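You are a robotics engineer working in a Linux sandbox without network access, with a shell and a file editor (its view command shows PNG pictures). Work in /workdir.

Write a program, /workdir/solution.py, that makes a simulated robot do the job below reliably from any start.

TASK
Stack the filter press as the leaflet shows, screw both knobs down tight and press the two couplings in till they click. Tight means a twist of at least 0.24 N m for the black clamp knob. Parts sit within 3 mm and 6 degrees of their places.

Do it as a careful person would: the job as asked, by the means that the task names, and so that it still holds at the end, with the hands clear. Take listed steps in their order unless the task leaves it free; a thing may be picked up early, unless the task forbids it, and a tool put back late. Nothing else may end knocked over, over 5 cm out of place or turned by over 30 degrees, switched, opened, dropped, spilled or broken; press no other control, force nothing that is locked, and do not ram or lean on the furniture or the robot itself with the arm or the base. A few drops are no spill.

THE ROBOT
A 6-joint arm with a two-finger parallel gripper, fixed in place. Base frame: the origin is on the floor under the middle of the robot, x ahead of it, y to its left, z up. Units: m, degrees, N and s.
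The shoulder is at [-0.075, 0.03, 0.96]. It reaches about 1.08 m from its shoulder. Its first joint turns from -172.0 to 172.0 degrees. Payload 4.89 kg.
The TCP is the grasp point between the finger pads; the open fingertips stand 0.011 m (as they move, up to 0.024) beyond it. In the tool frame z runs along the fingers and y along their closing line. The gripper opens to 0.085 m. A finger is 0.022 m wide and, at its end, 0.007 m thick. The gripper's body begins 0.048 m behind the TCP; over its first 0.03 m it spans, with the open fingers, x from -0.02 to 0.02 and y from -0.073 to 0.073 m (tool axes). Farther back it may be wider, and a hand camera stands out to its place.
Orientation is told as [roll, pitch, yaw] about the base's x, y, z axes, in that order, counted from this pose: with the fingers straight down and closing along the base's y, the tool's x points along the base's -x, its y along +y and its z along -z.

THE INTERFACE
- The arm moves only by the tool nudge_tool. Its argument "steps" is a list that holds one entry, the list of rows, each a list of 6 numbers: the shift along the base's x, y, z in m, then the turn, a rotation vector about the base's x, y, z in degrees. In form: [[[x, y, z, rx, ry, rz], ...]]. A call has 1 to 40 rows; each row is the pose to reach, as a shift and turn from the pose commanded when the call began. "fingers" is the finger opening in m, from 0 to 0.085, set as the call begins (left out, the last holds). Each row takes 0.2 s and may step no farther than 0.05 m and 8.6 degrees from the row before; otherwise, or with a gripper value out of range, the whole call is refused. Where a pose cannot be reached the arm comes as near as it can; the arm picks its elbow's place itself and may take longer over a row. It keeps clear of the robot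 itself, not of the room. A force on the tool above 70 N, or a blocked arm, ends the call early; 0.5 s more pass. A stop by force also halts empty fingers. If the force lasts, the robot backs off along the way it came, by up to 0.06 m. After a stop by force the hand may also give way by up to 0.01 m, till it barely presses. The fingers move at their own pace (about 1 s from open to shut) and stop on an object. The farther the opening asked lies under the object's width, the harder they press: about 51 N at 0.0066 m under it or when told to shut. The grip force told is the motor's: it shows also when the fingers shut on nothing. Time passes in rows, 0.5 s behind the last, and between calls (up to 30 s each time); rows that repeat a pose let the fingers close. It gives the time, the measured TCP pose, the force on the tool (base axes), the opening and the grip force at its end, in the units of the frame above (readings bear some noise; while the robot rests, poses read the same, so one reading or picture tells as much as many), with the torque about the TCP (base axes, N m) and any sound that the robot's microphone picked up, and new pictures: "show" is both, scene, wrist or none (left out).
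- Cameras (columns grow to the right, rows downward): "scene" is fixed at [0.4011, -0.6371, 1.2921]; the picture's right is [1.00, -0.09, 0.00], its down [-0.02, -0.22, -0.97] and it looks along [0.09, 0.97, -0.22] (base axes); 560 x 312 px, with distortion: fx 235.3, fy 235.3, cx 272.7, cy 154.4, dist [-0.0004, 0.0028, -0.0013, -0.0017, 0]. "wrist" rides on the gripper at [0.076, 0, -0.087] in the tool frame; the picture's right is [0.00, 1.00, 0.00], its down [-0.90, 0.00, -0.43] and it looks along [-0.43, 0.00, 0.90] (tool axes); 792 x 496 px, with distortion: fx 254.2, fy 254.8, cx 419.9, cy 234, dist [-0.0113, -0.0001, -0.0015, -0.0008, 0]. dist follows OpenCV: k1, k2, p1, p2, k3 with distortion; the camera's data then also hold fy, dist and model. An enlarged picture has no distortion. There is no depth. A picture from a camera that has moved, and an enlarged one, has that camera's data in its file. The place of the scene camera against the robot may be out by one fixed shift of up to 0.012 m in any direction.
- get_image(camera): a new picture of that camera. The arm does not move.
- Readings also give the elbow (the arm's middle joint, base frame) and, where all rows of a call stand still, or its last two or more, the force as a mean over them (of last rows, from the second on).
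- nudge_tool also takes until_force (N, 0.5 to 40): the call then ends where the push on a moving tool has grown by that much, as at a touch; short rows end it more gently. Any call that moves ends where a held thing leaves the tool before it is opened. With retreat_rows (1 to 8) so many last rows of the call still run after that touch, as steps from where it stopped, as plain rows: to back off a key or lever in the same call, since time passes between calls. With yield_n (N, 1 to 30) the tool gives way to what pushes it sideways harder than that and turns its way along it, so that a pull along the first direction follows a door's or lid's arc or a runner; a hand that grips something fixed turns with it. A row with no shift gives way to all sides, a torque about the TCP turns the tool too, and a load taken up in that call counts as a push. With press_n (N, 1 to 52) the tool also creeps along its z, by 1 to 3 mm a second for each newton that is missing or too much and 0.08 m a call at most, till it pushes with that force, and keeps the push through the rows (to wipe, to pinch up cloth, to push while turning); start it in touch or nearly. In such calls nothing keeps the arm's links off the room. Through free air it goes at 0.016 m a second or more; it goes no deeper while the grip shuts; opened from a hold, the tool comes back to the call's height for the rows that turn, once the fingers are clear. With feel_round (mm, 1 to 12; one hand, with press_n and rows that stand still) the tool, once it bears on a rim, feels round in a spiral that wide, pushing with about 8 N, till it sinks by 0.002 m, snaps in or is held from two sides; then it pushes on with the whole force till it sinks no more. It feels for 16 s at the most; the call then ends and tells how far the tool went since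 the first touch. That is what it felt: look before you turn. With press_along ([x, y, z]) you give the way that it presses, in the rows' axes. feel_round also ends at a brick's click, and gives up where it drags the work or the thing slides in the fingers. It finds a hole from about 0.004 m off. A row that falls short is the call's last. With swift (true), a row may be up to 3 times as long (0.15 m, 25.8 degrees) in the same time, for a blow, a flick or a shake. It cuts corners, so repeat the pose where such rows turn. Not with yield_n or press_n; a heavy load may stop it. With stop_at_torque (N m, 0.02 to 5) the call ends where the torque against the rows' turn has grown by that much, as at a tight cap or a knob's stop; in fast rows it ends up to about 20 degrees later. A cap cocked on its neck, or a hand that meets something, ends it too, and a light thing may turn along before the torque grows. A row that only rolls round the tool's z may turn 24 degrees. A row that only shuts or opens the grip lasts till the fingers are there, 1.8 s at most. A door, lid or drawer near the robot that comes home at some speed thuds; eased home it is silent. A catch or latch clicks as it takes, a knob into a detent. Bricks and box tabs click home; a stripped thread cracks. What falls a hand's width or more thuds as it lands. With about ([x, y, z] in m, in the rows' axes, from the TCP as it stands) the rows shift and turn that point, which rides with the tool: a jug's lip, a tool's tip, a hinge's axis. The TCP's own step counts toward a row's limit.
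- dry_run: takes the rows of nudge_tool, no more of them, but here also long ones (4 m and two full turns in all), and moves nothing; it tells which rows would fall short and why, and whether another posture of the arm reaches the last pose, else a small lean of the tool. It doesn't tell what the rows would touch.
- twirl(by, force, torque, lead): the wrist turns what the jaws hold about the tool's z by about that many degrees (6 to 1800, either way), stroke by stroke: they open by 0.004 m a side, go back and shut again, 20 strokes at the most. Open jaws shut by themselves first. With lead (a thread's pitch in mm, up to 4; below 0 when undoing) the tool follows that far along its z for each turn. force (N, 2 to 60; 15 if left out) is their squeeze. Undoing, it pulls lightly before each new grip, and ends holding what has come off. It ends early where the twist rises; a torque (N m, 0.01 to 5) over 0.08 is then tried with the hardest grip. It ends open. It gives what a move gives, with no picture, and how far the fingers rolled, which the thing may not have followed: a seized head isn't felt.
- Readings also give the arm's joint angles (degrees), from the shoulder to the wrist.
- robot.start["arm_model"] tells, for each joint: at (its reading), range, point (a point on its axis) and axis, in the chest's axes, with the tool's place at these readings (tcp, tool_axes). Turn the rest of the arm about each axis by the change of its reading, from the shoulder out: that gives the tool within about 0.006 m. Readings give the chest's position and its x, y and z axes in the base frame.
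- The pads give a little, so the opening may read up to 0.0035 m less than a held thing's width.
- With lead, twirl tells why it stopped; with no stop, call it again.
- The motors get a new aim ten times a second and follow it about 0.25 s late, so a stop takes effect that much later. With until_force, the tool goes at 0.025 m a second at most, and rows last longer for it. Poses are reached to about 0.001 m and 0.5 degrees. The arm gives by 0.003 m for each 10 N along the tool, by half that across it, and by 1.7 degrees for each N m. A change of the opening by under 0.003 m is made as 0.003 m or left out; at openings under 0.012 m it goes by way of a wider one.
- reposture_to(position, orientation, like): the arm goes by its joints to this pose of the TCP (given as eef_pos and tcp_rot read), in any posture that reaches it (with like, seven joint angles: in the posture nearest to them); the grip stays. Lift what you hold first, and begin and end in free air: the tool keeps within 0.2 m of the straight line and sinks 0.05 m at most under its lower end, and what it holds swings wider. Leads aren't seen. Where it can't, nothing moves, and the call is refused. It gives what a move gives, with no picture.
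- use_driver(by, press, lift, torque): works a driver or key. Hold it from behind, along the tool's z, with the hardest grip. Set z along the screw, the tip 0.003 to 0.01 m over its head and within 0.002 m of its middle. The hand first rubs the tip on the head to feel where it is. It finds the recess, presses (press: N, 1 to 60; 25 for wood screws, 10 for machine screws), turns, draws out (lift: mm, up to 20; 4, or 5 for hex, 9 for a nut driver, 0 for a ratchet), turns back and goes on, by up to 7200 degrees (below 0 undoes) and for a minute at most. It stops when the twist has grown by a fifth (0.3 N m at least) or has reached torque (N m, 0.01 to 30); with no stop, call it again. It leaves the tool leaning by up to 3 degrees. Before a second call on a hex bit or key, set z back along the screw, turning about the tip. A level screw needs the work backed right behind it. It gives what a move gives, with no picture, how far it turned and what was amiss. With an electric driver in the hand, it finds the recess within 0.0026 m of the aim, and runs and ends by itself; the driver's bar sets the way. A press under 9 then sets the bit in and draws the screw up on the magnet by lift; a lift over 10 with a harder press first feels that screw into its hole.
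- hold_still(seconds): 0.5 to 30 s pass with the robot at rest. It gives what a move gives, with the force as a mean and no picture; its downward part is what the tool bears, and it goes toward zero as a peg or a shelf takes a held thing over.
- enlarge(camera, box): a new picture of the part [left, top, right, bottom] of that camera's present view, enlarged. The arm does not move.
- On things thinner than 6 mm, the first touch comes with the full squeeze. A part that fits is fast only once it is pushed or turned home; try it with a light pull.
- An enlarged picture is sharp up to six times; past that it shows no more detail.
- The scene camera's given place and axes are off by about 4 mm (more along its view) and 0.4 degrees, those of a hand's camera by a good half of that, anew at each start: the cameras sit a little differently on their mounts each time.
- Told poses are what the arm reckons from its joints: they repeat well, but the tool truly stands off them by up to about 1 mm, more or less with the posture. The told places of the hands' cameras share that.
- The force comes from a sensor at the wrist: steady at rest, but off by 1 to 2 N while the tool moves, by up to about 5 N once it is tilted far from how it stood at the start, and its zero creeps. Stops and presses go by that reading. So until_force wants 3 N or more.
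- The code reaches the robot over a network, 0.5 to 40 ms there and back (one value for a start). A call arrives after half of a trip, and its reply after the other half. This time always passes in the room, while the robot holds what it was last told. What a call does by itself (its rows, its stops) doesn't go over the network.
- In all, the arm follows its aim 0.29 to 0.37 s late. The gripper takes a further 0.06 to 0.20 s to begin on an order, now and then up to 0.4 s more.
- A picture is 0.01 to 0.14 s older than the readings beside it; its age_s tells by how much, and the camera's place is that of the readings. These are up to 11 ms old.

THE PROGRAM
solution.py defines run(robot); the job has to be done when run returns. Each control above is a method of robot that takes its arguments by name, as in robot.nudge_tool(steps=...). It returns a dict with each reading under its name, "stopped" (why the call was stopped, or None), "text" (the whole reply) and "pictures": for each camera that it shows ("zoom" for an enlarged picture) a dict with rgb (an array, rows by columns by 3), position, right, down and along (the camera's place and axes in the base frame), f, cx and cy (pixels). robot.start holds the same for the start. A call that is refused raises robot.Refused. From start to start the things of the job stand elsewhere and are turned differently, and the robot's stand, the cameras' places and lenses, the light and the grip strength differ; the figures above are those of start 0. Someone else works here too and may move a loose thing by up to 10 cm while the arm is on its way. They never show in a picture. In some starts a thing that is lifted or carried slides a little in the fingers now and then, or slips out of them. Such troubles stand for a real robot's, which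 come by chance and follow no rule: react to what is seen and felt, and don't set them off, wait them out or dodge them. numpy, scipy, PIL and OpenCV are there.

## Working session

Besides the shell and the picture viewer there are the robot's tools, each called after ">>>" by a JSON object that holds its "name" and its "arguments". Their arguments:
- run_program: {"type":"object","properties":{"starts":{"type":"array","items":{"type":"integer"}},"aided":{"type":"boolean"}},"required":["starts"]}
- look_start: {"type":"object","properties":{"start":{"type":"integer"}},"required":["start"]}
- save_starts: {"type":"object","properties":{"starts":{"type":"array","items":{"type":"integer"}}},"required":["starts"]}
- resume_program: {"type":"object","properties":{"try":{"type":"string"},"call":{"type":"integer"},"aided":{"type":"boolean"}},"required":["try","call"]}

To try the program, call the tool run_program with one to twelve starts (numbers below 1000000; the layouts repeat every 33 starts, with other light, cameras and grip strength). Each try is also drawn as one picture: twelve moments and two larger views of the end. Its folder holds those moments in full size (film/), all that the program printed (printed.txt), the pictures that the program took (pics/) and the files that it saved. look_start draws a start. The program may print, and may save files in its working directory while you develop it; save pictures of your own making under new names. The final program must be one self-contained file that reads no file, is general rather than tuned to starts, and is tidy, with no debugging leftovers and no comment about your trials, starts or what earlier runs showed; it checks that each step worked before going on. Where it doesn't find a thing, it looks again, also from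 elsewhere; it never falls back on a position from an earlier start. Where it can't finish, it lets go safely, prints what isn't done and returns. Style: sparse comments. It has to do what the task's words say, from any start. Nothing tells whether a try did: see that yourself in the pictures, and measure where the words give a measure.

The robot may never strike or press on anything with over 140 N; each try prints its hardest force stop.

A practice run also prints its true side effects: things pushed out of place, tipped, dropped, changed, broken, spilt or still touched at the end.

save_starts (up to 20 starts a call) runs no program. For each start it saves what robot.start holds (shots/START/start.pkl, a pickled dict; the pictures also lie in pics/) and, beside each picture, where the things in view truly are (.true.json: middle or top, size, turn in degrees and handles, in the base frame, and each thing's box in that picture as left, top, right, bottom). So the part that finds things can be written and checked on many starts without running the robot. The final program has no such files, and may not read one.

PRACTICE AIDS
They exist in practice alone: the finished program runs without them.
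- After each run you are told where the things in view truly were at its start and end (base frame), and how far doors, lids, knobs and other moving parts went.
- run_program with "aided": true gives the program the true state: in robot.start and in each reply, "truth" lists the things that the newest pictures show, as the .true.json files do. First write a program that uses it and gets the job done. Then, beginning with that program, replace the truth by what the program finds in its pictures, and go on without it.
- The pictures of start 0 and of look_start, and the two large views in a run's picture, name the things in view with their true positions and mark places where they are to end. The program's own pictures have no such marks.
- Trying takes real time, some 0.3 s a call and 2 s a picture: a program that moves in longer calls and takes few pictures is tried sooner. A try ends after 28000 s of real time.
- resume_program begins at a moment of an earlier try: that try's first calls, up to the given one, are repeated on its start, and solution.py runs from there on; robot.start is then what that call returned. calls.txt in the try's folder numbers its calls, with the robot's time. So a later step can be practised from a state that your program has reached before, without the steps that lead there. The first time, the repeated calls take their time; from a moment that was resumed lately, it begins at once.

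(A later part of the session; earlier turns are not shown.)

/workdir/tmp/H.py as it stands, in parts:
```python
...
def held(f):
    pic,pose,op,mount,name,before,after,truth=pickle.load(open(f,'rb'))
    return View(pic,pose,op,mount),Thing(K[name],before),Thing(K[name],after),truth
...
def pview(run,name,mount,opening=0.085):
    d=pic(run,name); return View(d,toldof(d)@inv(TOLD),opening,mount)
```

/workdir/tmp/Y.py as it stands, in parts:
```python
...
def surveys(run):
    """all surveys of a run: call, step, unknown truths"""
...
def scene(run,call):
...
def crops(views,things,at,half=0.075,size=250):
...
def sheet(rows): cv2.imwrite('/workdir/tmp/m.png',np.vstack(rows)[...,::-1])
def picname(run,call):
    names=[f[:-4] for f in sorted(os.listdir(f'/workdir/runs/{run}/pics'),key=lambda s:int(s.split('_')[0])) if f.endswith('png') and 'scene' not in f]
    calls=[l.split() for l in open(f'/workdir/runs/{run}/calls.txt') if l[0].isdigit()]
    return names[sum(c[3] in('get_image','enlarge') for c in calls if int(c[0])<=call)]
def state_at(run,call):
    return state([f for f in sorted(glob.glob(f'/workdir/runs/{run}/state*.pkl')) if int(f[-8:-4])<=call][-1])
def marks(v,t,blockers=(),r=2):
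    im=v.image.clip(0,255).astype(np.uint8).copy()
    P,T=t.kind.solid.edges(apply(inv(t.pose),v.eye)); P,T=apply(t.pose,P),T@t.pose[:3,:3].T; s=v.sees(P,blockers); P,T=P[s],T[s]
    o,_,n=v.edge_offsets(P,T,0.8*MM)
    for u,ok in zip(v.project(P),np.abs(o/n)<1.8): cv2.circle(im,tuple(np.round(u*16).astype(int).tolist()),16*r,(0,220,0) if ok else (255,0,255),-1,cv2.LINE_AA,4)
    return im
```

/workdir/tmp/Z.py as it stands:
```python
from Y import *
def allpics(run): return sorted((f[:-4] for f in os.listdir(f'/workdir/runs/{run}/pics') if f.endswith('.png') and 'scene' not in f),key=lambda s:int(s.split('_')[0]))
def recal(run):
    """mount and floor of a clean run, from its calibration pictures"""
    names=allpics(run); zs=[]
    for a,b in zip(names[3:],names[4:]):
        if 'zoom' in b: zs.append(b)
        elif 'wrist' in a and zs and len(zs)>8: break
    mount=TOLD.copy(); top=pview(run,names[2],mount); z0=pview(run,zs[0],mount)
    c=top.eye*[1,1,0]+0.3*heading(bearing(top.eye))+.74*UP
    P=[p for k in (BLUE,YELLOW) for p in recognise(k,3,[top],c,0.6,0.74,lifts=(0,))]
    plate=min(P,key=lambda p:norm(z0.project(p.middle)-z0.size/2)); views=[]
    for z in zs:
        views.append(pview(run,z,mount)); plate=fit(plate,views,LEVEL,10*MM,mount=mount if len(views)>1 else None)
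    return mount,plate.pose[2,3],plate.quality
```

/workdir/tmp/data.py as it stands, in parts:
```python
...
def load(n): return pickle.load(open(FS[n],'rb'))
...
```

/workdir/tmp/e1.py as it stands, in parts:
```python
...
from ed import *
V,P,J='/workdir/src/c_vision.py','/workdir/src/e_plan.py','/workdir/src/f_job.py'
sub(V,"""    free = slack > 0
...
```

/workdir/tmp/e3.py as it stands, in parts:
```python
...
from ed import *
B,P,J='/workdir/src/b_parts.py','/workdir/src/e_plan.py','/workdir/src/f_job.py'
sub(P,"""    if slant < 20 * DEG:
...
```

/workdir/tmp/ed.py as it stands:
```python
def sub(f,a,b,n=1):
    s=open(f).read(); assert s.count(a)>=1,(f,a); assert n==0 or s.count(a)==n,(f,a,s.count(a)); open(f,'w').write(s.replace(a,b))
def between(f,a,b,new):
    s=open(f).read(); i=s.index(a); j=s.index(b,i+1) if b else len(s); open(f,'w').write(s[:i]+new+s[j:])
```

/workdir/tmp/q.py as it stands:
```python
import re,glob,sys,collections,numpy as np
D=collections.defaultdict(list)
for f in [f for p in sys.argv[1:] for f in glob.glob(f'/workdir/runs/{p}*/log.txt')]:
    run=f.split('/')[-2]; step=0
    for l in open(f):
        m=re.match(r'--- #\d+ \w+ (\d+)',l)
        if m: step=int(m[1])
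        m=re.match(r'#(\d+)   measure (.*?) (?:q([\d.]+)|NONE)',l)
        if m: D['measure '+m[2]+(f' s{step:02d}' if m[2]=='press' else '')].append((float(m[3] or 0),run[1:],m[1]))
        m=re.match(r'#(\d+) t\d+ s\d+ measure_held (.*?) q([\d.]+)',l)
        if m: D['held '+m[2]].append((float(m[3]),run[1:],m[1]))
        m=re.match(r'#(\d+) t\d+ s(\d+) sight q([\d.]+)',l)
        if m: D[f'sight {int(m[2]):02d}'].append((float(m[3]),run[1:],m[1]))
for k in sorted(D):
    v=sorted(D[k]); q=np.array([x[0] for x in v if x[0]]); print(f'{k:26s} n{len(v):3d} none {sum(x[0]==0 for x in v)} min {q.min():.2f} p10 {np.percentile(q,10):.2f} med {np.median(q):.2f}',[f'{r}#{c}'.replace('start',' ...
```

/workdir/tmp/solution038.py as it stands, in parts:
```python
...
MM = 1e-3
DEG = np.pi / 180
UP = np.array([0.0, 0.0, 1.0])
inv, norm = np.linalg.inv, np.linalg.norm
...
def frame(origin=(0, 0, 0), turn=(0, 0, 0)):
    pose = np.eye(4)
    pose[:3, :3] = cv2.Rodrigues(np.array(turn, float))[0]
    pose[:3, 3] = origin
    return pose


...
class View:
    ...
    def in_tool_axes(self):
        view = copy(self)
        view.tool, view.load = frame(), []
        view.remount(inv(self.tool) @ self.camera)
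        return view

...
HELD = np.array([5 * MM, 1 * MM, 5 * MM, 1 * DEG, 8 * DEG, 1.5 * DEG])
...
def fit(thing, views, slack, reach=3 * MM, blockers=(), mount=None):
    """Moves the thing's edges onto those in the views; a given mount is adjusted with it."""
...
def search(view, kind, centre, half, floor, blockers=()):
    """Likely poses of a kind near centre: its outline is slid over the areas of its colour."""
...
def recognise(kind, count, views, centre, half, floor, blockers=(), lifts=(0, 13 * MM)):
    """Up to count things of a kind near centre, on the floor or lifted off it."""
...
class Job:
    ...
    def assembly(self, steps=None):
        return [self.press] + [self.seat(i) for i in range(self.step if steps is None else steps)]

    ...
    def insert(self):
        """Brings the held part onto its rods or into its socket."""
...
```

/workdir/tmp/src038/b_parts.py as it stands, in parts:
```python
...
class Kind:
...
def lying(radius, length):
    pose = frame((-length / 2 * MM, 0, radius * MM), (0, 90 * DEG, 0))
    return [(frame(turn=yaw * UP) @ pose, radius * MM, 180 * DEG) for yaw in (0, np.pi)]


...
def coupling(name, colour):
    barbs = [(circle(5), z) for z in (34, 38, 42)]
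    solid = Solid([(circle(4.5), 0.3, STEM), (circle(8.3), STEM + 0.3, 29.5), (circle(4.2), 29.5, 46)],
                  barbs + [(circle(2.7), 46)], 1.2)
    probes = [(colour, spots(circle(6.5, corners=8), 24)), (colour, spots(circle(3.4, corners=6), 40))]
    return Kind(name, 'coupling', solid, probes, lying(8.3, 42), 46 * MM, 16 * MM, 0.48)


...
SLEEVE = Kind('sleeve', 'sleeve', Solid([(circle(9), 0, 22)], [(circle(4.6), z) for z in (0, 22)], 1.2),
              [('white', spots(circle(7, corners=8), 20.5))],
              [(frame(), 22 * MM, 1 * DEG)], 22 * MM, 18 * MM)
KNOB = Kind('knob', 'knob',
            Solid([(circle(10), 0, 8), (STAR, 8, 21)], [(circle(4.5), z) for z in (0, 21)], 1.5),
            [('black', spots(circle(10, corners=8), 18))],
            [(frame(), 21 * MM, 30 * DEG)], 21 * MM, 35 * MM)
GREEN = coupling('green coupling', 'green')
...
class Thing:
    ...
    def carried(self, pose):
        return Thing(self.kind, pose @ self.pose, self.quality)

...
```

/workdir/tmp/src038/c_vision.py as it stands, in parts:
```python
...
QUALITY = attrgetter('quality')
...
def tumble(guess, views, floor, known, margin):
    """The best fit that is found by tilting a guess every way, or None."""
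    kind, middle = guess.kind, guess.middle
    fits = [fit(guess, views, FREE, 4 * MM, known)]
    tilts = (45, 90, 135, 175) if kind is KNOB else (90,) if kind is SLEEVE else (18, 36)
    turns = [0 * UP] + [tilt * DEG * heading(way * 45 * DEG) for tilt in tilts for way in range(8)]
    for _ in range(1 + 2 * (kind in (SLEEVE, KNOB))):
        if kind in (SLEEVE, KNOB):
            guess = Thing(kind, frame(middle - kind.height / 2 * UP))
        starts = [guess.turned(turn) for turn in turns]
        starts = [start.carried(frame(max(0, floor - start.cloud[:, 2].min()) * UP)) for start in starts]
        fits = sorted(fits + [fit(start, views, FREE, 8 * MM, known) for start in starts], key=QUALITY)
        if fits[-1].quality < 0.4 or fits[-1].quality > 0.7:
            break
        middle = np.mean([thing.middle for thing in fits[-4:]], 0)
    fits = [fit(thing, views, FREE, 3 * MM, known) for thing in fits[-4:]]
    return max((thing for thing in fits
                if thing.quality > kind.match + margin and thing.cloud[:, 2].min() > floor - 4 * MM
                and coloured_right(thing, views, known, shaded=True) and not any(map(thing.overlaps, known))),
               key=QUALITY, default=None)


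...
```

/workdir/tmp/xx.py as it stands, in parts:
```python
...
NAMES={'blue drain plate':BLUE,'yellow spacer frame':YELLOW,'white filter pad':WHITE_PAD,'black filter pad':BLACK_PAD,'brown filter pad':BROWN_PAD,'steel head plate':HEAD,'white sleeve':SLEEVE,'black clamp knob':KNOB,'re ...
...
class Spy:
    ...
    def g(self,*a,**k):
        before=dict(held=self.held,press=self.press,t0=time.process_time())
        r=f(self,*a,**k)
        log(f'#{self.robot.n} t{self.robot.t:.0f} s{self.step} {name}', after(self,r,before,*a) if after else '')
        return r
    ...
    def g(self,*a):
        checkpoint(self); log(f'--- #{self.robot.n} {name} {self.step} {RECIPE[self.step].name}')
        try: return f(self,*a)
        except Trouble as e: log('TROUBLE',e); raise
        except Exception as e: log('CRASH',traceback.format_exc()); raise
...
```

```bash
cd /workdir; awk '/fit_next 14/{p=1} p' runs/040_start53/log.txt | cut -c1-200 | head -40; echo; awk '/fit_next 14/{p=1} p' runs/040_start51/log.txt | cut -c1-200 | grep -v "measure\|lower" | head -30; echo;  grep -B12 -A14 "not in the fingers" runs/040_start46/log.txt | cut -c1-200
```

```text
--- #593 fit_next 14 green coupling
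#597   measure green coupling q0.67 d=[-0.17  1.02  0.  ] r=[-0.   -0.    0.55] 
#597 grasp cost 12.3 w16 h1.5 lean 0
#600 t1308 s14 lower short 0.0 F=[-0.8 -0.4  0.5] d=[ 0.   -0.29 -0.46] r=[-0.31 -0.05 -0.13]
#604 t1312 s14 measure_held green coupling q0.74 d=[-0.46  0.02  0.14] r=[0.   0.64 0.02] 
#604 t1312 s14 pick_up green coupling direct=False opening=0.0163 F=26.9 lean=0 askew=0
#607 t1314 s14 measure_held green coupling q0.70 d=[ 0.03 -0.04 -0.23] r=[ 0.01  0.37 -0.08] 
#608 t1317 s14 lower short 0.0 F=[-1.7 -1.2  3.5] d=[-0.01  0.55  0.77] r=[-0.16 -0.32 -0.  ]
#610 t1320 s14 put_down 
#614   measure green coupling q0.73 d=[0.39 0.46 0.  ] r=[-0.   0.   0.1] 
#614 grasp cost 3.2 w16 h1.5 lean 45
#617 t1330 s14 lower short 0.0 F=[-0.6  0.6  1.8] d=[ 0.43  0.01 -0.18] r=[-0.04  0.06  0.05]
#621 t1334 s14 measure_held green coupling q0.72 d=[ 0.76 -0.38 -0.54] r=[-0.01 -0.04  0.  ] 
#621 t1334 s14 pick_up green coupling direct=True opening=0.0163 F=33.3 lean=45 askew=0
      #623 nudge_tool stop=stopped in row 4: the held thing left the tool; the commanded pose is  [] p=[0.509, 0.5402, 0.8259] F=[0.9, -2.3, 0.7] open=0.0106 
TROUBLE stopped in row 4: the held thing left the tool; the commanded pose is now the measured one
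--- #623 take_stock 14 green coupling
#639 t1370 s14 survey cpu 5 leaflets [0.97] loose 1/2 red0.71
#643   measure press q0.89 d=[ 0.01 -0.34  0.  ] r=[ 0.    0.   -0.09] 
#644   measure head plate q0.81 d=[ 0.2  -0.08  0.06] r=[0.   0.   0.83] 
#648 t1390 s14 lower short 0.0 F=[-0.2  0.   0.7] d=[-0.17 -0.   -0.55] r=[-0.35 -0.07 -0.39]
#649 t1392 s14 click_in None
#649 STRAYS missing ['green coupling'] cpu 31 found 0
--- #649 fit_next 14 green coupling
TROUBLE no green coupling is in sight and within reach
--- #649 take_stock 14 green coupling
#665 t1450 s14 survey cpu 5 leaflets [1.0] loose 1/2 red0.66
#669   measure press q0.92 d=[-0.01 -0.49  0.  ] r=[ 0.    0.   -0.04] 
#670   measure head plate q0.81 d=[ 0.19 -0.12 -0.42] r=[0.   0.   0.88] 
#674 t1470 s14 lower short 0.0 F=[-0.4  0.4  0.7] d=[ 0.26 -0.5   0.35] r=[ 0.14 -0.   -0.08]
#675 t1472 s14 click_in None
#675 STRAYS missing ['green coupling'] cpu 27 found 0
--- #675 fit_next 14 green coupling
TROUBLE no green coupling is in sight and within reach
--- #675 take_stock 14 green coupling
#691 t1527 s14 survey cpu 5 leaflets [1.0] loose 1/2 red0.66
#695   measure press q0.92 d=[-0.46 -0.49  0.  ] r=[ 0.    0.   -0.17] 
#696   measure head plate q0.82 d=[ 0.37 -0.   -0.49] r=[0.   0.   0.74] 
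#700 t1547 s14 lower short 0.0 F=[-0.7  0.   0.8] d=[0.14 0.37 0.45] r=[ 0.07  0.07 -0.33]
#701 t1549 s14 click_in None

--- #527 fit_next 14 green coupling
#531 grasp cost 14.0 w16 h1.5 lean 0
#538 t1208 s14 pick_up green coupling direct=False opening=0.0164 F=29.2 lean=0 askew=0
#545 t1226 s14 put_down 
#549 grasp cost 3.5 w16 h1.5 lean 45
#556 t1240 s14 pick_up green coupling direct=True opening=0.0164 F=29.3 lean=45 askew=0
      #558 nudge_tool stop=stopped in row 7: the held thing left the tool; the commanded pose is  ['heard: thud'] p=[0.7012, 0.0516, 0.9674] F=[1.5, -2.6, 0.8] open=0.0108 
--- #558 take_stock 14 green coupling
#574 t1277 s14 survey cpu 7 leaflets [0.98] loose 2/2 gre0.67 red0.81
--- #574 fit_next 14 green coupling
#578 grasp cost 3.3 w16 h1.5 lean 45
#585 t1303 s14 pick_up green coupling direct=True opening=0.0168 F=37.2 lean=45 askew=0
      #593 nudge_tool stop=stopped in row 4: the force on the tool changed by as much as was aske [] p=[0.6435, -0.1102, 0.8025] F=[2.2, -1.9, 1.1] open=0.0168 
#597 t1323 s14 bear_down 25 push [1.2 0.2 7. ]
#600 t1324 s14 plug_in True
#600 t1324 s14 insert 
      #611 nudge_tool stop=stopped in row 5: the force on the tool changed by as much as was aske [] p=[0.6629, -0.1094, 0.8349] F=[0.7, -0.1, -0.4] open=0.0 
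      #619 nudge_tool stop=None ['heard: snap'] p=[0.6642, -0.11, 0.8303] F=[0.1, 0.9, 15.6] open=0.0 
#619 t1353 s14 bear_down 62 push [-0.1  0.8 14.7]
#620 t1356 s14 click_in 0.00023875627475589134
--- #620 fit_next 15 red coupling
#624 grasp cost 3.4 w16 h1.5 lean 45
#631 t1372 s15 pick_up red coupling direct=True opening=0.0164 F=29.8 lean=45 askew=0
      #639 nudge_tool stop=stopped in row 4: the force on the tool changed by as much as was aske [] p=[0.7045, -0.11, 0.8952] F=[2.1, -1.8, 1.0] open=0.0164 
#647 t1398 s15 bear_down 25 push [-0.6  0.5 13.5]
#650 t1399 s15 plug_in True
#650 t1399 s15 insert 
      #661 nudge_tool stop=stopped in row 5: the force on the tool changed by as much as was aske [] p=[0.7232, -0.1104, 0.9247] F=[0.8, 0.2, 1.3] open=0.0 
      #675 nudge_tool stop=None ['heard: snap'] p=[0.7233, -0.1098, 0.9189] F=[-1.0, -1.4, 31.6] open=0.0 
#675 t1436 s15 bear_down 62 push [-1.1 -0.5 30.7]

#754 t1606 s15 measure_held red coupling q0.44 d=[  9.58   0.64 -10.8 ] r=[-0.29 -0.09  0.66] 
      #758 nudge_tool stop=stopped in row 3: the force on the tool changed by as much as was aske [] p=[0.5525, 0.538, 0.8994] F=[0.8, -0.9, 0.7] open=0.0166 
#758 t1611 s15 lower short 9.9 F=[ 0.8 -0.9  0.7] d=[-0.21  0.21  9.88] r=[-0.09 -0.19 -0.3 ]
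#758 t1611 s15 plug_in False
#762   measure press q0.94 d=[-0.13 -0.01  0.  ] r=[ 0.    0.   -0.04] 
#763   measure head plate q0.80 d=[-0.04 -0.02  0.37] r=[0.   0.   0.89] 
#766 t1621 s15 measure_held red coupling q0.43 d=[ 1.67  0.14 -2.59] r=[-0.11 -0.02  0.18] 
      #770 nudge_tool stop=stopped in row 3: the force on the tool changed by as much as was aske [] p=[0.5552, 0.5397, 0.8994] F=[1.0, -0.8, 1.4] open=0.0166 
#770 t1627 s15 lower short 10.5 F=[ 1.  -0.8  1.4] d=[ 0.36 -0.13 10.53] r=[ 0.    0.3  -0.14]
#770 t1627 s15 plug_in False
#774   measure press q0.89 d=[-0.22 -0.24  0.  ] r=[ 0.  0. -0.] 
#775   measure head plate q0.78 d=[-0.09  0.02  0.62] r=[0. 0. 1.] 
TROUBLE the red coupling is not in the fingers as it should be
--- #778 take_stock 15 red coupling
#792 t1660 s15 survey cpu 3 leaflets [0.99] loose 0/1 
#795 t1668 s15 measure_held red coupling q0.43 d=[0. 0. 0.] r=[0. 0. 0.] 
      #796 nudge_tool stop=stopped in row 8: the force on the tool changed by as much as was aske [] p=[0.7714, 0.3045, 0.7676] F=[-0.1, 0.3, 1.3] open=0.0166 
#796 t1671 s15 lower short 2.3 F=[-0.1  0.3  1.3] d=[-0.08  0.77  2.34] r=[0.04 0.21 0.19]
#798 t1674 s15 put_down 
#808 t1689 s15 inspect red coupling q0.43 tilt 90 at [769.61 294.25 748.45] FALSE -> red coupling q0.85 tilt 90 at [769.58 290.22 748.46] FALSE
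#812   measure red coupling q0.75 d=[-0.37 -0.16  0.  ] r=[-0. -0. -0.] 
#812 grasp cost 3.2 w16 h1.5 lean 45
#815 t1705 s15 lower short 0.0 F=[-0.1  0.1 -0.1] d=[-0.13 -0.04 -0.07] r=[-0.16 -0.33  0.09]
#819 t1709 s15 measure_held red coupling q0.80 d=[-0.6  -0.15  0.7 ] r=[-0.03  0.04  0.04] 
#819 t1709 s15 pick_up red coupling direct=True opening=0.0166 F=35.0 lean=45 askew=0
#822 t1711 s15 measure_held red coupling q0.76 d=[ 0.06  0.02 -0.02] r=[-0.04  0.14  0.08] 
#823 t1713 s15 lower short 0.0 F=[-0.6  0.5 -0.1] d=[ 0.09 -0.05  0.04] r=[-0.1   0.02 -0.1 ]
```

```bash
cd /workdir/tmp && export OMP_NUM_THREADS=1 && cat > t63.py <<'EOF'
from Z import *
run='040_start53'; rows=[]
for call in (639,665):
    j=scene(run,call); rows.append(crops(j.views,[],np.array([.49,.575,.763]),0.05,250))
ims=[]
for c in (750,754,766):
    f=[f for f in sorted(glob.glob('/workdir/runs/040_start46/held*.pkl')) if int(f[-8:-4])<=c][-1]
    v,a,b,_=held(f); ims.append(cv2.resize(marks(v.in_tool_axes(),b,r=3),(500,313),interpolation=cv2.INTER_AREA)); print(f)
sheet(rows+[np.hstack(ims)])
EOF
python3 t63.py; grep -B14 "^#754" ../runs/040_start46/log.txt | cut -c1-180
```

```text
/workdir/runs/040_start46/held0750.pkl
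/workdir/runs/040_start46/held0754.pkl
/workdir/runs/040_start46/held0766.pkl
#716 t1545 s14 insert 
#722   measure press q0.90 d=[-0.   -0.47  0.  ] r=[ 0.    0.   -0.14] 
#723   measure head plate q0.80 d=[-0.11  0.02  0.35] r=[0.   0.   0.88] 
      #727 nudge_tool stop=stopped in row 5: the force on the tool changed by as much as was aske [] p=[0.5127, 0.4982, 0.8359] F=[-0.5, -0.7, 0.1] open=0.0 
#727 t1565 s14 lower short 13.5 F=[-0.5 -0.7  0.1] d=[ 0.31  0.76 13.45] r=[-0.    0.14  0.4 ]
      #738 nudge_tool stop=None ['heard: snap'] p=[0.5129, 0.4981, 0.8303] F=[-1.4, -1.3, 23.7] open=0.0 
#738 t1577 s14 bear_down 62 push [-1.5 -1.  22.7]
#739 t1579 s14 click_in -0.0001461060063753239
--- #739 fit_next 15 red coupling
#743   measure red coupling q0.73 d=[-0.64 -1.12  0.  ] r=[-0.   -0.    0.13] 
#743 grasp cost 3.2 w16 h1.5 lean 45
#746 t1591 s15 lower short 0.0 F=[-1.4 -2.6  0.3] d=[-0.26  0.24 -0.27] r=[ 0.05  0.08 -0.03]
#750 t1595 s15 measure_held red coupling q0.67 d=[ 0.8  -0.11 -0.51] r=[-0.05  0.23  0.12] 
#750 t1595 s15 pick_up red coupling direct=True opening=0.0166 F=35.6 lean=45 askew=0
#754 t1606 s15 measure_held red coupling q0.44 d=[  9.58   0.64 -10.8 ] r=[-0.29 -0.09  0.66] 
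```

View /workdir/tmp/m.png

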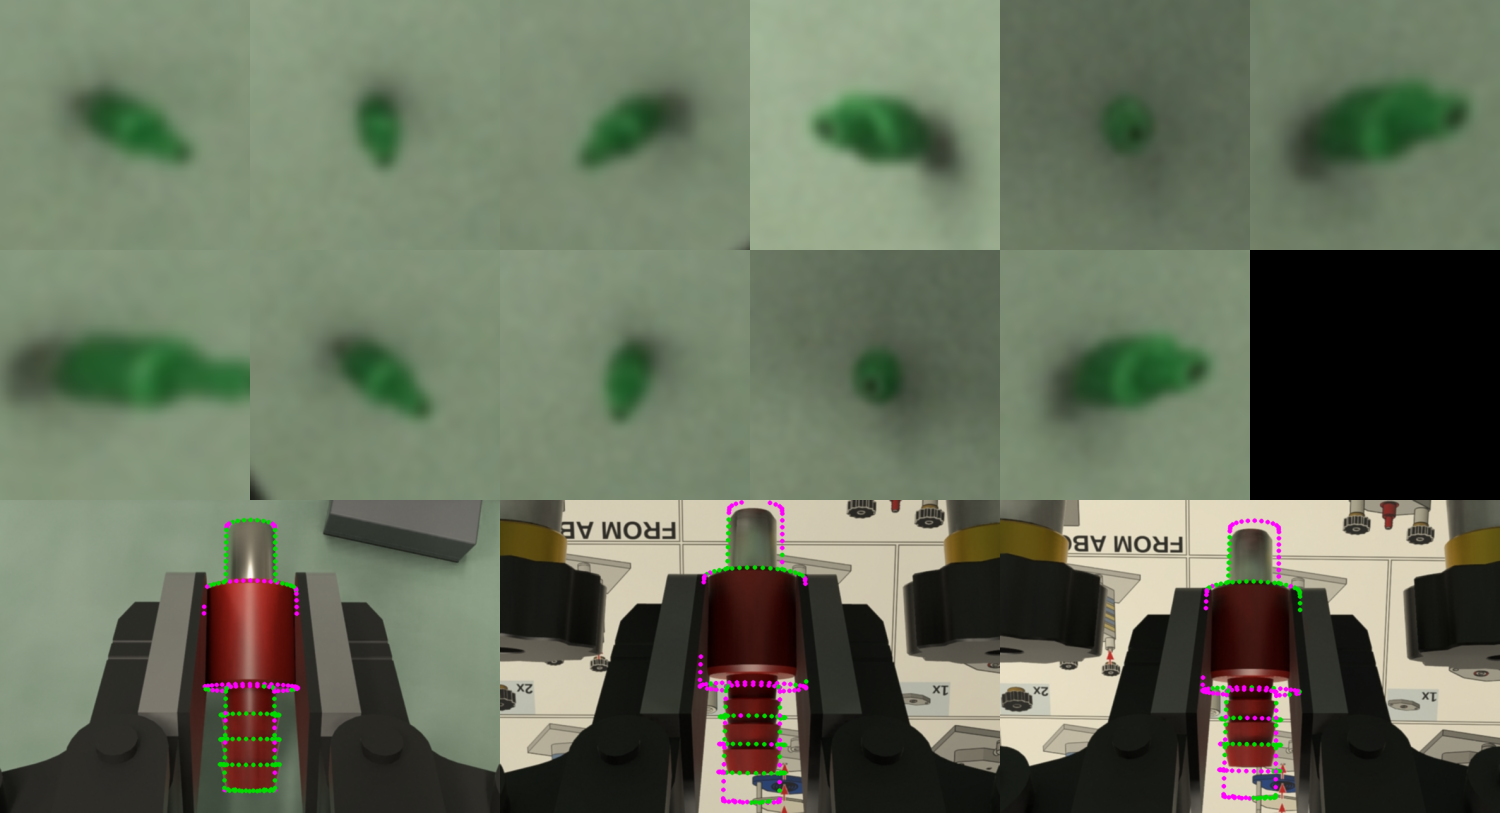

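```bash
cd /workdir && export OMP_NUM_THREADS=1 && python3 - <<'EOF'
import sys; sys.path.insert(0,'tmp')
from ed import *
b='src/b_parts.py'
sub(b,"""    return Kind(name, 'coupling', solid, probes, lying(8.3, 42), 46 * MM, 16 * MM, 0.48)
""","""    on_end = [(frame(), 29.5 * MM, 1 * DEG), (frame(46 * MM * UP, (np.pi, 0, 0)), 33.5 * MM, 1 * DEG)]
    return Kind(name, 'coupling', solid, probes, lying(8.3, 42) + on_end, 46 * MM, 16 * MM, 0.48)
""")
EOF
cd tmp; cat > t64.py <<'EOF'
from Z import *
run='040_start53'
def sviews(run):
    """survey call -> views, from the pictures just before it"""
    out={}
    for call,step,_ in surveys(run):
        j=state_at(run,call+1) if False else None
        calls=[l.split() for l in open(f'/workdir/runs/{run}/calls.txt') if l[0].isdigit()]
        cs=[int(c[0]) for c in calls if c[3]=='get_image' and call-15<int(c[0])<=call][-6:]
        out[call]=(step,[picname(run,c) for c in cs])
    return out
if __name__=='__main__':
  for call,(step,names) in sviews(run).items():
    if step<14: continue
    j=state_at(run,call); V=[pview(run,n,j.arm.mount) for n in names]
    r=recognise(GREEN,1,V,j.press.middle,.55,j.floor,j.assembly()+j.leaflets)
    print(call,len(V),[(t.middle,round(t.quality,2),round(t.tilt/DEG)) for t in r],[[round(float(g.quality),2) for g in search(v,GREEN,j.press.middle,.55,j.floor+6.5*MM) if g.tilt<.1] for v in V])
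  v,a,b,_=held('/workdir/runs/040_start46/held0754.pkl'); v=v.in_tool_axes(); slack=HELD*[1,1,1,1,.1,1]
  for x,z in product((-6,0,6),(-6,0,6)):
    t=fit(a.carried(frame((x*MM,0,z*MM))),[v],slack,3*MM); print(x,z,round(t.quality,2),(t.pose-a.pose)[:3,3]*1e3)
EOF
python3 t64.py
```

```text
639 6 [(array([0.4892, 0.576 , 0.76  ]), np.float64(0.62), 180)] [[0.37], [0.31], [0.34], [0.49], [0.32], [0.36]]
665 6 [(array([0.489 , 0.5756, 0.7602]), np.float64(0.65), 180)] [[0.41], [0.33], [0.31], [0.36], [0.41], []]
691 6 [(array([0.4893, 0.5759, 0.7602]), np.float64(0.6), 180)] [[0.32], [], [], [0.36], [0.32], []]
717 6 [(array([0.489 , 0.5758, 0.7628]), np.float64(0.62), 0)] [[0.38], [0.27], [0.31], [0.46], [0.3, 0.26], [0.4]]
743 6 [(array([0.4887, 0.5758, 0.7602]), np.float64(0.64), 180)] [[0.39], [0.31], [0.31], [0.35, 0.34], [0.4], []]
769 6 [(array([0.4893, 0.5755, 0.7599]), np.float64(0.68), 180)] [[0.38], [], [], [0.35], [0.36], []]
795 6 [(array([0.4892, 0.5761, 0.7594]), np.float64(0.63), 180)] [[0.32], [0.32], [0.31], [0.43], [0.35], [0.41]]
821 6 [(array([0.4889, 0.5756, 0.7634]), np.float64(0.67), 0)] [[0.43], [0.33], [0.31], [0.36, 0.32], [0.38], []]
847 6 [(array([0.4893, 0.576 , 0.7605]), np.float64(0.6), 180)] [[0.36], [], [], [0.37], [0.3], []]
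-6 -6 0.37 [ -1.834   -0.6201 -12.2954]
-6 0 0.4 [-5.3256 -0.0221 -2.3509]
-6 6 0.52 [-4.4063 -0.0099  2.5314]
0 -6 0.43 [ 1.959   0.3275 -9.2437]
0 0 0.46 [ 6.8884  0.4656 -8.0727]
0 6 0.74 [1.7638 0.0539 1.8523]
6 -6 0.37 [ 8.7518  0.5201 -9.3936]
6 0 0.74 [2.0345 0.0545 1.5721]
6 6 0.53 [7.7558 0.212  1.4235]
```

```bash
cd /workdir && export OMP_NUM_THREADS=1 && python3 - <<'EOF'
import sys; sys.path.insert(0,'tmp')
from ed import *
b='src/b_parts.py'; c='src/c_vision.py'
sub(b,"""    on_end = [(frame(), 29.5 * MM, 1 * DEG), (frame(46 * MM * UP, (np.pi, 0, 0)), 33.5 * MM, 1 * DEG)]
    return Kind(name, 'coupling', solid, probes, lying(8.3, 42) + on_end, 46 * MM, 16 * MM, 0.48)
""","""    rests = lying(8.3, 42) + [(frame(), 29.5 * MM, 1 * DEG)]
    return Kind(name, 'coupling', solid, probes, rests, 46 * MM, 16 * MM, 0.48)
""")
sub(c,"    tilts = (45, 90, 135, 175) if kind is KNOB else (90,) if kind is SLEEVE else (18, 36)\n",
"    tilts = dict(plate=(18, 36), sleeve=(90,), knob=(45, 90, 135, 175), coupling=(18, 36, 180))[kind.form]\n")
EOF
cd tmp; cat > t65.py <<'EOF'
from Z import *
import collections
files=sorted(f for p in ('035','037','040') for f in glob.glob(f'/workdir/runs/{p}_start*/held*.pkl'))[int(sys.argv[1])::2]
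out=[]
for f in files:
    v,a,b,T=held(f)
    if a.kind.form=='plate' and norm((a.pose-b.pose)[:3,3])<1.5*MM: continue
    tool=v.tool; v=v.in_tool_axes(); kind=a.kind; slack=HELD*[kind is not SLEEVE,1,1,1,.1 if kind.form=='coupling' else 1,1]
    old=max((fit(a,[v],slack,r) for r in (2*MM,7*MM)),key=QUALITY)
    grid=[fit(a.carried(frame((x*MM*(kind is not SLEEVE),0,z*MM))),[v],slack,2.5*MM) for x,z in product((-4,0,4),(0,4,8))]
    new=max(grid,key=QUALITY); u=[np.array(u['centre']) for u in T if NAMES.get(u['name']) is kind and 'centre' in u]
    err=lambda t:min([norm(t.carried(tool).middle-c)*1e3 for c in u],default=-1)
    out.append((f[14:],kind.name,old.quality,new.quality,norm(old.middle-new.middle)*1e3,err(old),err(new),(old.pose-a.pose)[:3,3]*1e3,(new.pose-a.pose)[:3,3]*1e3,max([g.quality for g in grid if norm(g.middle-max(new,old,key=QUALITY).middle)>1.5*MM],default=0)))
pickle.dump(out,open(f'hh{sys.argv[1]}.pkl','wb'))
EOF
(timeout 560 python3 t65.py 0 & timeout 560 python3 t65.py 1; wait); python3 - <<'EOF'
import pickle,numpy as np
np.set_printoptions(precision=1,suppress=True)
C=sum((pickle.load(open(f'hh{i}.pkl','rb')) for i in (0,1)),[]); print(len(C))
for c in sorted(C,key=lambda c:c[1]):
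    if c[4]>1.0 and c[3]>c[2]-0.03: print(c[0],c[1],'old q%.2f new q%.2f apart %.1f err %.1f %.1f'%c[2:7],c[7],c[8])
for k in sorted({c[1] for c in C}):
    c=[x for x in C if x[1]==k]; q=np.array([max(x[2],x[3]) for x in c]); f=np.array([x[9] for x in c]); print(k,len(c),'best min %.2f p5 %.2f; rival max %.2f p95 %.2f'%(q.min(),np.percentile(q,5),f.max(),np.percentile(f,95)))
EOF
python3 t64.py | head -9
```

```text
702
035_start16/held1042.pkl green coupling old q0.69 new q0.81 apart 2.2 err 0.6 2.1 [ 0.8  0.5 -0.9] [-0.9  0.5  0.7]
035_start21/held0602.pkl green coupling old q0.67 new q0.74 apart 1.7 err 0.3 1.8 [ 0.5 -0.4  0. ] [-0.7 -0.4  1.3]
037_start1/held0794.pkl green coupling old q0.66 new q0.74 apart 2.1 err 1.4 1.3 [ 0.6 -0.1 -0.5] [-0.9 -0.1  1. ]
037_start14/held0701.pkl green coupling old q0.74 new q0.72 apart 1.4 err 1.8 3.2 [-0.7 -0.   0.3] [-1.6 -0.   1.5]
037_start26/held0597.pkl green coupling old q0.73 new q0.73 apart 1.7 err 1.0 2.5 [-0.3 -0.7 -0.2] [-1.4 -0.8  1.2]
037_start26/held0614.pkl green coupling old q0.72 new q0.76 apart 1.8 err 0.8 1.4 [ 0.2  0.3 -0.2] [-1.1  0.2  1.1]
037_start29/held0625.pkl green coupling old q0.70 new q0.84 apart 2.3 err 1.2 2.9 [-0.6  1.4  1.3] [-2.3  1.5  3. ]
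037_start4/held0684.pkl green coupling old q0.74 new q0.77 apart 1.4 err 1.3 1.2 [ 0.2 -0.  -0.2] [-0.8  0.   0.8]
040_start34/held0510.pkl green coupling old q0.69 new q0.79 apart 2.0 err -1.0 -1.0 [ 0.3 -0.  -0.3] [-1.2 -0.   1.1]
040_start53/held0621.pkl green coupling old q0.72 new q0.81 apart 2.3 err -1.0 -1.0 [ 0.8 -0.4 -0.5] [-0.8 -0.4  1. ]
035_start18/held0807.pkl green coupling old q0.65 new q0.83 apart 3.0 err 2.3 1.3 [ 0.4  0.1 -0.4] [-1.8  0.   1.7]
035_start18/held0830.pkl green coupling old q0.67 new q0.81 apart 2.7 err 2.0 1.4 [ 0.4  0.  -0.4] [-1.6  0.   1.6]
037_start0/held0666.pkl green coupling old q0.69 new q0.75 apart 2.2 err 1.1 1.2 [ 0.8  0.  -0.8] [-0.7  0.   0.8]
037_start0/held0684.pkl green coupling old q0.58 new q0.61 apart 4.2 err 2.4 4.1 [ 0.9  0.2 -1.3] [2.9 0.3 2.4]
037_start1/held0748.pkl green coupling old q0.67 new q0.75 apart 2.0 err 0.6 1.9 [ 0.5 -0.5 -0.6] [-0.9 -0.5  0.8]
037_start13/held0875.pkl green coupling old q0.69 new q0.71 apart 1.8 err 1.4 1.7 [ 0.6 -0.4 -0.7] [-0.6 -0.4  0.5]
037_start20/held0890.pkl green coupling old q0.69 new q0.74 apart 1.2 err 0.5 1.6 [ 0.5  0.4 -0.4] [-0.4  0.4  0.4]
037_start20/held0911.pkl green coupling old q0.66 new q0.80 apart 5.6 err 4.1 1.6 [ 2.3  0.  -2.2] [-1.6 -0.1  1.6]
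037_start26/held0661.pkl green coupling old q0.67 new q0.71 apart 1.8 err 0.8 1.3 [-0.1  0.2  0. ] [-1.4  0.2  1.3]
037_start27/held0609.pkl green coupling old q0.74 new q0.78 apart 2.2 err 1.1 1.7 [ 0.9 -0.2 -0.7] [-0.7 -0.2  0.8]
037_start27/held0686.pkl green coupling old q0.72 new q0.77 apart 2.1 err 0.5 1.7 [ 0.8 -0.3 -0.8] [-0.7 -0.3  0.7]
037_start27/held0704.pkl green coupling old q0.62 new q0.66 apart 1.4 err 1.0 0.9 [ 0.2  0.1 -0.2] [-0.8  0.1  0.8]
037_start29/held0654.pkl green coupling old q0.63 new q0.65 apart 1.3 err 0.5 1.5 [ 1.1 -0.  -1. ] [ 0.2 -0.  -0.1]
037_start4/held0680.pkl green coupling old q0.73 new q0.80 apart 1.6 err 1.1 1.0 [ 0.4 -0.1 -0.3] [-0.8 -0.1  0.8]
040_start37/held0589.pkl green coupling old q0.68 new q0.74 apart 1.5 err -1.0 -1.0 [-0.3  0.1  0.4] [-1.4 -0.1  1.5]
040_start39/held0648.pkl green coupling old q0.72 new q0.78 apart 1.9 err -1.0 -1.0 [ 0.6 -0.8 -0.4] [-0.7 -0.7  1. ]
040_start43/held0495.pkl green coupling old q0.65 new q0.66 apart 3.2 err -1.0 -1.0 [-0.1  0.1 -0.1] [-2.1 -0.   2.6]
040_start54/held0568.pkl green coupling old q0.69 new q0.78 apart 1.5 err -1.0 -1.0 [ 0.  -0.2  0.1] [-1.1 -0.2  1.2]
040_start54/held0584.pkl green coupling old q0.64 new q0.68 apart 2.8 err -1.0 -1.0 [-0.4 -0.1  0.6] [-2.3 -0.1  2.5]
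040_start55/held0507.pkl green coupling old q0.71 new q0.79 apart 1.6 err -1.0 -1.0 [ 0.1  0.4 -0.5] [-1.   0.4  0.7]
035_start18/held0673.pkl knob old q0.63 new q0.82 apart 1.1 err 0.8 1.6 [-0.6  1.1  0.8] [-0.5  1.2 -0. ]
035_start18/held0884.pkl red coupling old q0.72 new q0.73 apart 1.3 err 1.9 0.9 [ 1.3  0.4 -0.8] [0.4 0.4 0.1]
037_start0/held0776.pkl red coupling old q0.69 new q0.72 apart 1.1 err 0.5 1.1 [ 1.  0. -1.] [ 0.2 -0.  -0.2]
037_start13/held0950.pkl red coupling old q0.62 new q0.64 apart 1.3 err 0.7 0.9 [ 0.3 -0.  -0.3] [-0.6 -0.   0.6]
037_start14/held0772.pkl red coupling old q0.69 new q0.73 apart 2.2 err 0.6 1.6 [ 0.6  0.4 -0.8] [-1.   0.4  0.7]
037_start14/held0789.pkl red coupling old q0.65 new q0.67 apart 1.7 err 0.9 2.7 [-0.7  0.   0.7] [-2.  0.  2.]
037_start6/held0998.pkl red coupling old q0.66 new q0.67 apart 1.1 err 0.4 1.0 [-0.2 -0.   0.2] [-1. -0.  1.]
040_start42/held0628.pkl red coupling old q0.65 new q0.78 apart 2.0 err -1.0 -1.0 [-0.2 -0.   0.2] [-1.6  0.   1.6]
040_start46/held0750.pkl red coupling old q0.67 new q0.78 apart 2.0 err -1.0 -1.0 [ 0.8 -0.1 -0.5] [-0.6 -0.1  0.9]
040_start46/held0766.pkl red coupling old q0.43 new q0.73 apart 17.8 err -1.0 -1.0 [ 1.7  0.1 -2.6] [-7.6 -0.6 12.5]
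040_start46/held0856.pkl red coupling old q0.69 new q0.71 apart 2.4 err -1.0 -1.0 [ 1.  0. -1.] [-0.8  0.   0.8]
040_start47/held0654.pkl red coupling old q0.72 new q0.83 apart 1.1 err -1.0 -1.0 [-0.4  0.7  0.3] [-1.2  0.7  1.2]
040_start47/held0670.pkl red coupling old q0.67 new q0.69 apart 1.8 err -1.0 -1.0 [ 1.4  0.  -1.4] [ 0.   0.1 -0.1]
040_start55/held0605.pkl red coupling old q0.73 new q0.75 apart 2.2 err -1.0 -1.0 [ 0.3  0.4 -0.4] [-1.3  0.4  1.3]
035_start16/held1127.pkl red coupling old q0.58 new q0.67 apart 4.5 err 1.1 5.2 [-0.3  0.   0.2] [-3.3 -0.2  3.7]
035_start18/held0950.pkl red coupling old q0.66 new q0.75 apart 1.8 err 2.9 1.4 [ 0.1  0.  -0.1] [-1.2  0.   1.2]
035_start21/held0661.pkl red coupling old q0.71 new q0.82 apart 1.6 err 0.7 2.1 [ 0.1 -0.  -0.1] [-1.1 -0.   1. ]
037_start0/held0790.pkl red coupling old q0.67 new q0.69 apart 2.4 err 1.4 1.7 [ 0.6  0.2 -0.7] [-1.1  0.   1. ]
037_start1/held0899.pkl red coupling old q0.74 new q0.74 apart 1.0 err 0.6 1.4 [-0.4  0.1 -0. ] [-1.  0.  1.]
037_start14/held0776.pkl red coupling old q0.70 new q0.74 apart 1.6 err 0.6 1.7 [-0.2 -0.   0.1] [-1.3 -0.1  1.2]
037_start26/held0701.pkl red coupling old q0.68 new q0.67 apart 3.0 err 1.0 3.7 [-0.5  0.   0.1] [-2.3  0.2  2.7]
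037_start26/held0744.pkl red coupling old q0.72 new q0.79 apart 1.0 err 1.3 2.2 [-0.1  0.2 -0. ] [-0.8  0.1  0.7]
037_start29/held0700.pkl red coupling old q0.69 new q0.79 apart 2.4 err 1.4 3.0 [ 1.2  0.5 -1.2] [-0.5  0.6  0.4]
037_start29/held0732.pkl red coupling old q0.63 new q0.63 apart 1.4 err 2.0 1.1 [-0.2 -0.   0.1] [-1.   0.2  1.1]
040_start34/held0603.pkl red coupling old q0.64 new q0.72 apart 1.3 err -1.0 -1.0 [-0.3 -0.1  0.3] [-1.2  0.   1.2]
040_start42/held0640.pkl red coupling old q0.61 new q0.66 apart 1.2 err -1.0 -1.0 [-0. -0.  0.] [-0.8  0.   0.9]
040_start46/held0754.pkl red coupling old q0.44 new q0.74 apart 14.6 err -1.0 -1.0 [  9.6   0.6 -10.8] [2.  0.1 1.6]
040_start46/held0795.pkl red coupling old q0.30 new q0.74 apart 16.9 err -1.0 -1.0 [-1.1 -0.   2.1] [-9.4 -0.7 16.8]
035_start22/held0504.pkl sleeve old q0.61 new q0.61 apart 4.5 err 0.6 4.7 [ 0.  -0.1  0.1] [ 0.  -0.2  2.6]
037_start10/held0403.pkl sleeve old q0.63 new q0.76 apart 1.1 err 1.6 0.7 [0.  0.  0.7] [ 0.   0.1 -0.2]
035_start21/held0474.pkl sleeve old q0.64 new q0.79 apart 1.0 err 1.3 0.4 [0.  0.  0.4] [-0.  -0.1 -0.4]
040_start39/held0541.pkl sleeve old q0.60 new q0.67 apart 1.7 err -1.0 -1.0 [-0.  -0.6 -0.1] [ 0.  -0.3 -1.4]
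black pad 5 best min 0.87 p5 0.87; rival max 0.63 p95 0.62
blue plate 5 best min 0.85 p5 0.85; rival max 0.59 p95 0.58
brown pad 3 best min 0.90 p5 0.90; rival max 0.63 p95 0.63
green coupling 134 best min 0.61 p5 0.65; rival max 0.73 p95 0.71
head plate 7 best min 0.89 p5 0.89; rival max 0.68 p95 0.67
knob 223 best min 0.64 p5 0.71; rival max 0.78 p95 0.47
red coupling 119 best min 0.63 p5 0.64; rival max 0.76 p95 0.69
sleeve 198 best min 0.52 p5 0.58; rival max 0.77 p95 0.48
yellow frame 8 best min 0.82 p5 0.83; rival max 0.71 p95 0.70
639 6 [(array([0.4892, 0.5761, 0.7626]), np.float64(0.61), 0)] [[0.37], [0.31], [0.34], [0.49], [0.32], [0.36]]
665 6 [(array([0.489 , 0.5756, 0.7637]), np.float64(0.65), 0)] [[0.41], [0.33], [0.31], [0.36], [0.41], []]
691 6 [(array([0.4892, 0.5759, 0.7635]), np.float64(0.57), 0)] [[0.32], [], [], [0.36], [0.32], []]
717 6 [(array([0.489 , 0.5758, 0.7628]), np.float64(0.62), 0)] [[0.38], [0.27], [0.31], [0.46], [0.3, 0.26], [0.4]]
743 6 [(array([0.4888, 0.5758, 0.7634]), np.float64(0.62), 0)] [[0.39], [0.31], [0.31], [0.35, 0.34], [0.4], []]
769 6 [(array([0.4892, 0.5755, 0.7631]), np.float64(0.62), 0)] [[0.38], [], [], [0.35], [0.36], []]
795 6 [(array([0.4891, 0.576 , 0.7621]), np.float64(0.59), 0)] [[0.32], [0.32], [0.31], [0.43], [0.35], [0.41]]
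821 6 [(array([0.4889, 0.5756, 0.7634]), np.float64(0.67), 0)] [[0.43], [0.33], [0.31], [0.36, 0.32], [0.38], []]
847 6 [(array([0.4893, 0.576 , 0.7634]), np.float64(0.57), 0)] [[0.36], [], [], [0.37], [0.3], []]
```

```bash
cd /workdir && export OMP_NUM_THREADS=1 && python3 - <<'EOF'
import sys; sys.path.insert(0,'tmp')
from ed import *
f='src/f_job.py'
between(f,"        held = max((fit(self.held, [zoom], slack, reach) for reach","            self.held = held\n","""        fits = [fit(self.held, [zoom], slack, reach) for reach in (2 * MM, 7 * MM)]
        if max(map(QUALITY, fits)) < 0.57:
            slides = product(np.array([-0.8, 0, 0.8]) * slack[0], [0], np.array([0, 4, 8]) * MM)
            fits += [fit(self.held.carried(frame(slide)), [zoom], slack, 2.5 * MM) for slide in slides]
        held = max(fits, key=QUALITY)
        if held.quality > (0.45 if kind is SLEEVE else 0.5):
""")
EOF
sed -n '/def measure_held/,/return view/p' src/f_job.py
for r in runs/040_start*; do echo -n "$r: "; grep -o "plug_in \w*\|set_on_thread \w*\|click_in .\{6\}\|sight NONE\|CRASH" $r/log.txt | tr '\n' ' '; echo; done; python3 tmp/q.py 040 | cut -c1-120 | awk '$0~/min 0\.[0-6]/'; cat rb.sh; cat tmp/inj.py
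```

```text
    def measure_held(self, strict=True):
        kind, view = self.held.kind, self.look()
        zoom = self.arm.zoom(view, view.load[0].cloud).in_tool_axes()
        slack = HELD * [kind is not SLEEVE, 1, 1, 1, 0.1 if kind.form == 'coupling' else 1, 1]
        fits = [fit(self.held, [zoom], slack, reach) for reach in (2 * MM, 7 * MM)]
        if max(map(QUALITY, fits)) < 0.57:
            slides = product(np.array([-0.8, 0, 0.8]) * slack[0], [0], np.array([0, 4, 8]) * MM)
            fits += [fit(self.held.carried(frame(slide)), [zoom], slack, 2.5 * MM) for slide in slides]
        held = max(fits, key=QUALITY)
        if held.quality > (0.45 if kind is SLEEVE else 0.5):
            self.held = held
        elif strict:
            raise Trouble(f'the {kind.name} is not in the fingers as it should be')
        return view
runs/040_start34: set_on_thread True set_on_thread True plug_in True click_in -0.000 plug_in True click_in -0.000 
runs/040_start37: sight NONE set_on_thread True set_on_thread True plug_in True click_in -9.339 plug_in True click_in -0.000 
runs/040_start39: set_on_thread True set_on_thread True plug_in True click_in 5.7753 plug_in True click_in -0.000 
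runs/040_start42: sight NONE set_on_thread True set_on_thread True plug_in True click_in -9.813 plug_in True click_in -0.000 
runs/040_start43: set_on_thread True set_on_thread True plug_in True click_in -0.000 plug_in True click_in -0.000 
runs/040_start46: set_on_thread True set_on_thread True plug_in True click_in -0.000 plug_in False plug_in False plug_in False plug_in True click_in -0.000 
runs/040_start47: set_on_thread True set_on_thread True plug_in True click_in -0.000 plug_in True click_in -0.000 
runs/040_start51: set_on_thread True set_on_thread True plug_in True click_in 0.0002 plug_in True click_in -0.001 
runs/040_start53: set_on_thread True set_on_thread True 
runs/040_start54: set_on_thread True set_on_thread True plug_in True click_in -2.163 plug_in True click_in -0.000 
runs/040_start55: set_on_thread True set_on_thread True plug_in True click_in -0.000 plug_in False plug_in False plug_in True click_in -0.000 
runs/040_start56: set_on_thread True set_on_thread True plug_in True click_in 7.4174 plug_in True click_in -0.000 
held green coupling        n 51 none 0 min 0.63 p10 0.66 med 0.73 ['40_46#716', '40_42#588']
held knob                  n 73 none 0 min 0.63 p10 0.71 med 0.78 ['40_55#414', '40_55#460']
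held red coupling          n 49 none 0 min 0.43 p10 0.65 med 0.72 ['40_46#766', '40_46#795']
held sleeve                n 55 none 0 min 0.55 p10 0.60 med 0.71 ['40_47#474', '40_55#358']
measure green coupling     n 22 none 0 min 0.66 p10 0.67 med 0.72 ['40_46#641', '40_51#531']
measure head plate         n 49 none 0 min 0.64 p10 0.76 med 0.81 ['40_42#647', '40_37#645']
measure knob               n 38 none 0 min 0.56 p10 0.65 med 0.75 ['40_39#590', '40_34#433']
measure press s03          n 14 none 0 min 0.68 p10 0.71 med 0.86 ['40_53#208', '40_46#198']
measure sleeve             n 28 none 0 min 0.68 p10 0.87 med 0.94 ['40_47#467', '40_42#394']
#!/bin/bash
# rb.sh run call [first=assemble]: build for resume_program
cd /workdir; (cat tmp/dbg.py; printf "RESUME=('/workdir/runs/$1/state%04d.pkl',%s)\n" $((10#$2)) "${3:-onward}"; cat ${4:-/dev/null}) > tmp/xx.py; ./build.sh tmp/xx.py
# practice: lets go of parts on purpose, to exercise the recovery
def arm_injection(FROM,P):
    rng=np.random.default_rng(); st=dict(left=None,done=set(),job=None)
    _fetch=Job.fetch
    def fetch(j,kind):
        st['left']=None; _fetch(j,kind); st['job']=j
        if j.step>=FROM and j.step not in st['done'] and rng.random()<P: st['left']=int(rng.integers(0,26)); st['done'].add(j.step)
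    Job.fetch=fetch
    def follow(arm,stations):
        poses=[]
        for a,b in zip([arm.aim]+stations,stations):
            if not np.allclose(a,b): poses+=arm.sweep(a,b)+[b]
        if st['left'] is not None and st['job'].held:
            if st['left']<len(poses):
                n=st['left']; st['left']=None
                arm.send(poses[:n] or [arm.aim]); j=st['job']; t=j.held.carried(arm.pose)
                log(f'#{j.robot.n} INJECT {t.kind.name} at press frame {apply(inv(j.press.pose),t.middle)*1e3}')
                arm.send(poses[n:n+3],fingers=min(arm.opening+0.012,0.085)); raise Trouble('injected drop')
            st['left']-=len(poses)
        arm.send(poses or [arm.aim])
    Arm.follow=follow
_run2=run
def run(robot):
    mode=MODES.get(tuple(robot.start['eef_pos']),MODES.get(None))
    if mode: arm_injection(*mode)
    _run2(robot)
```

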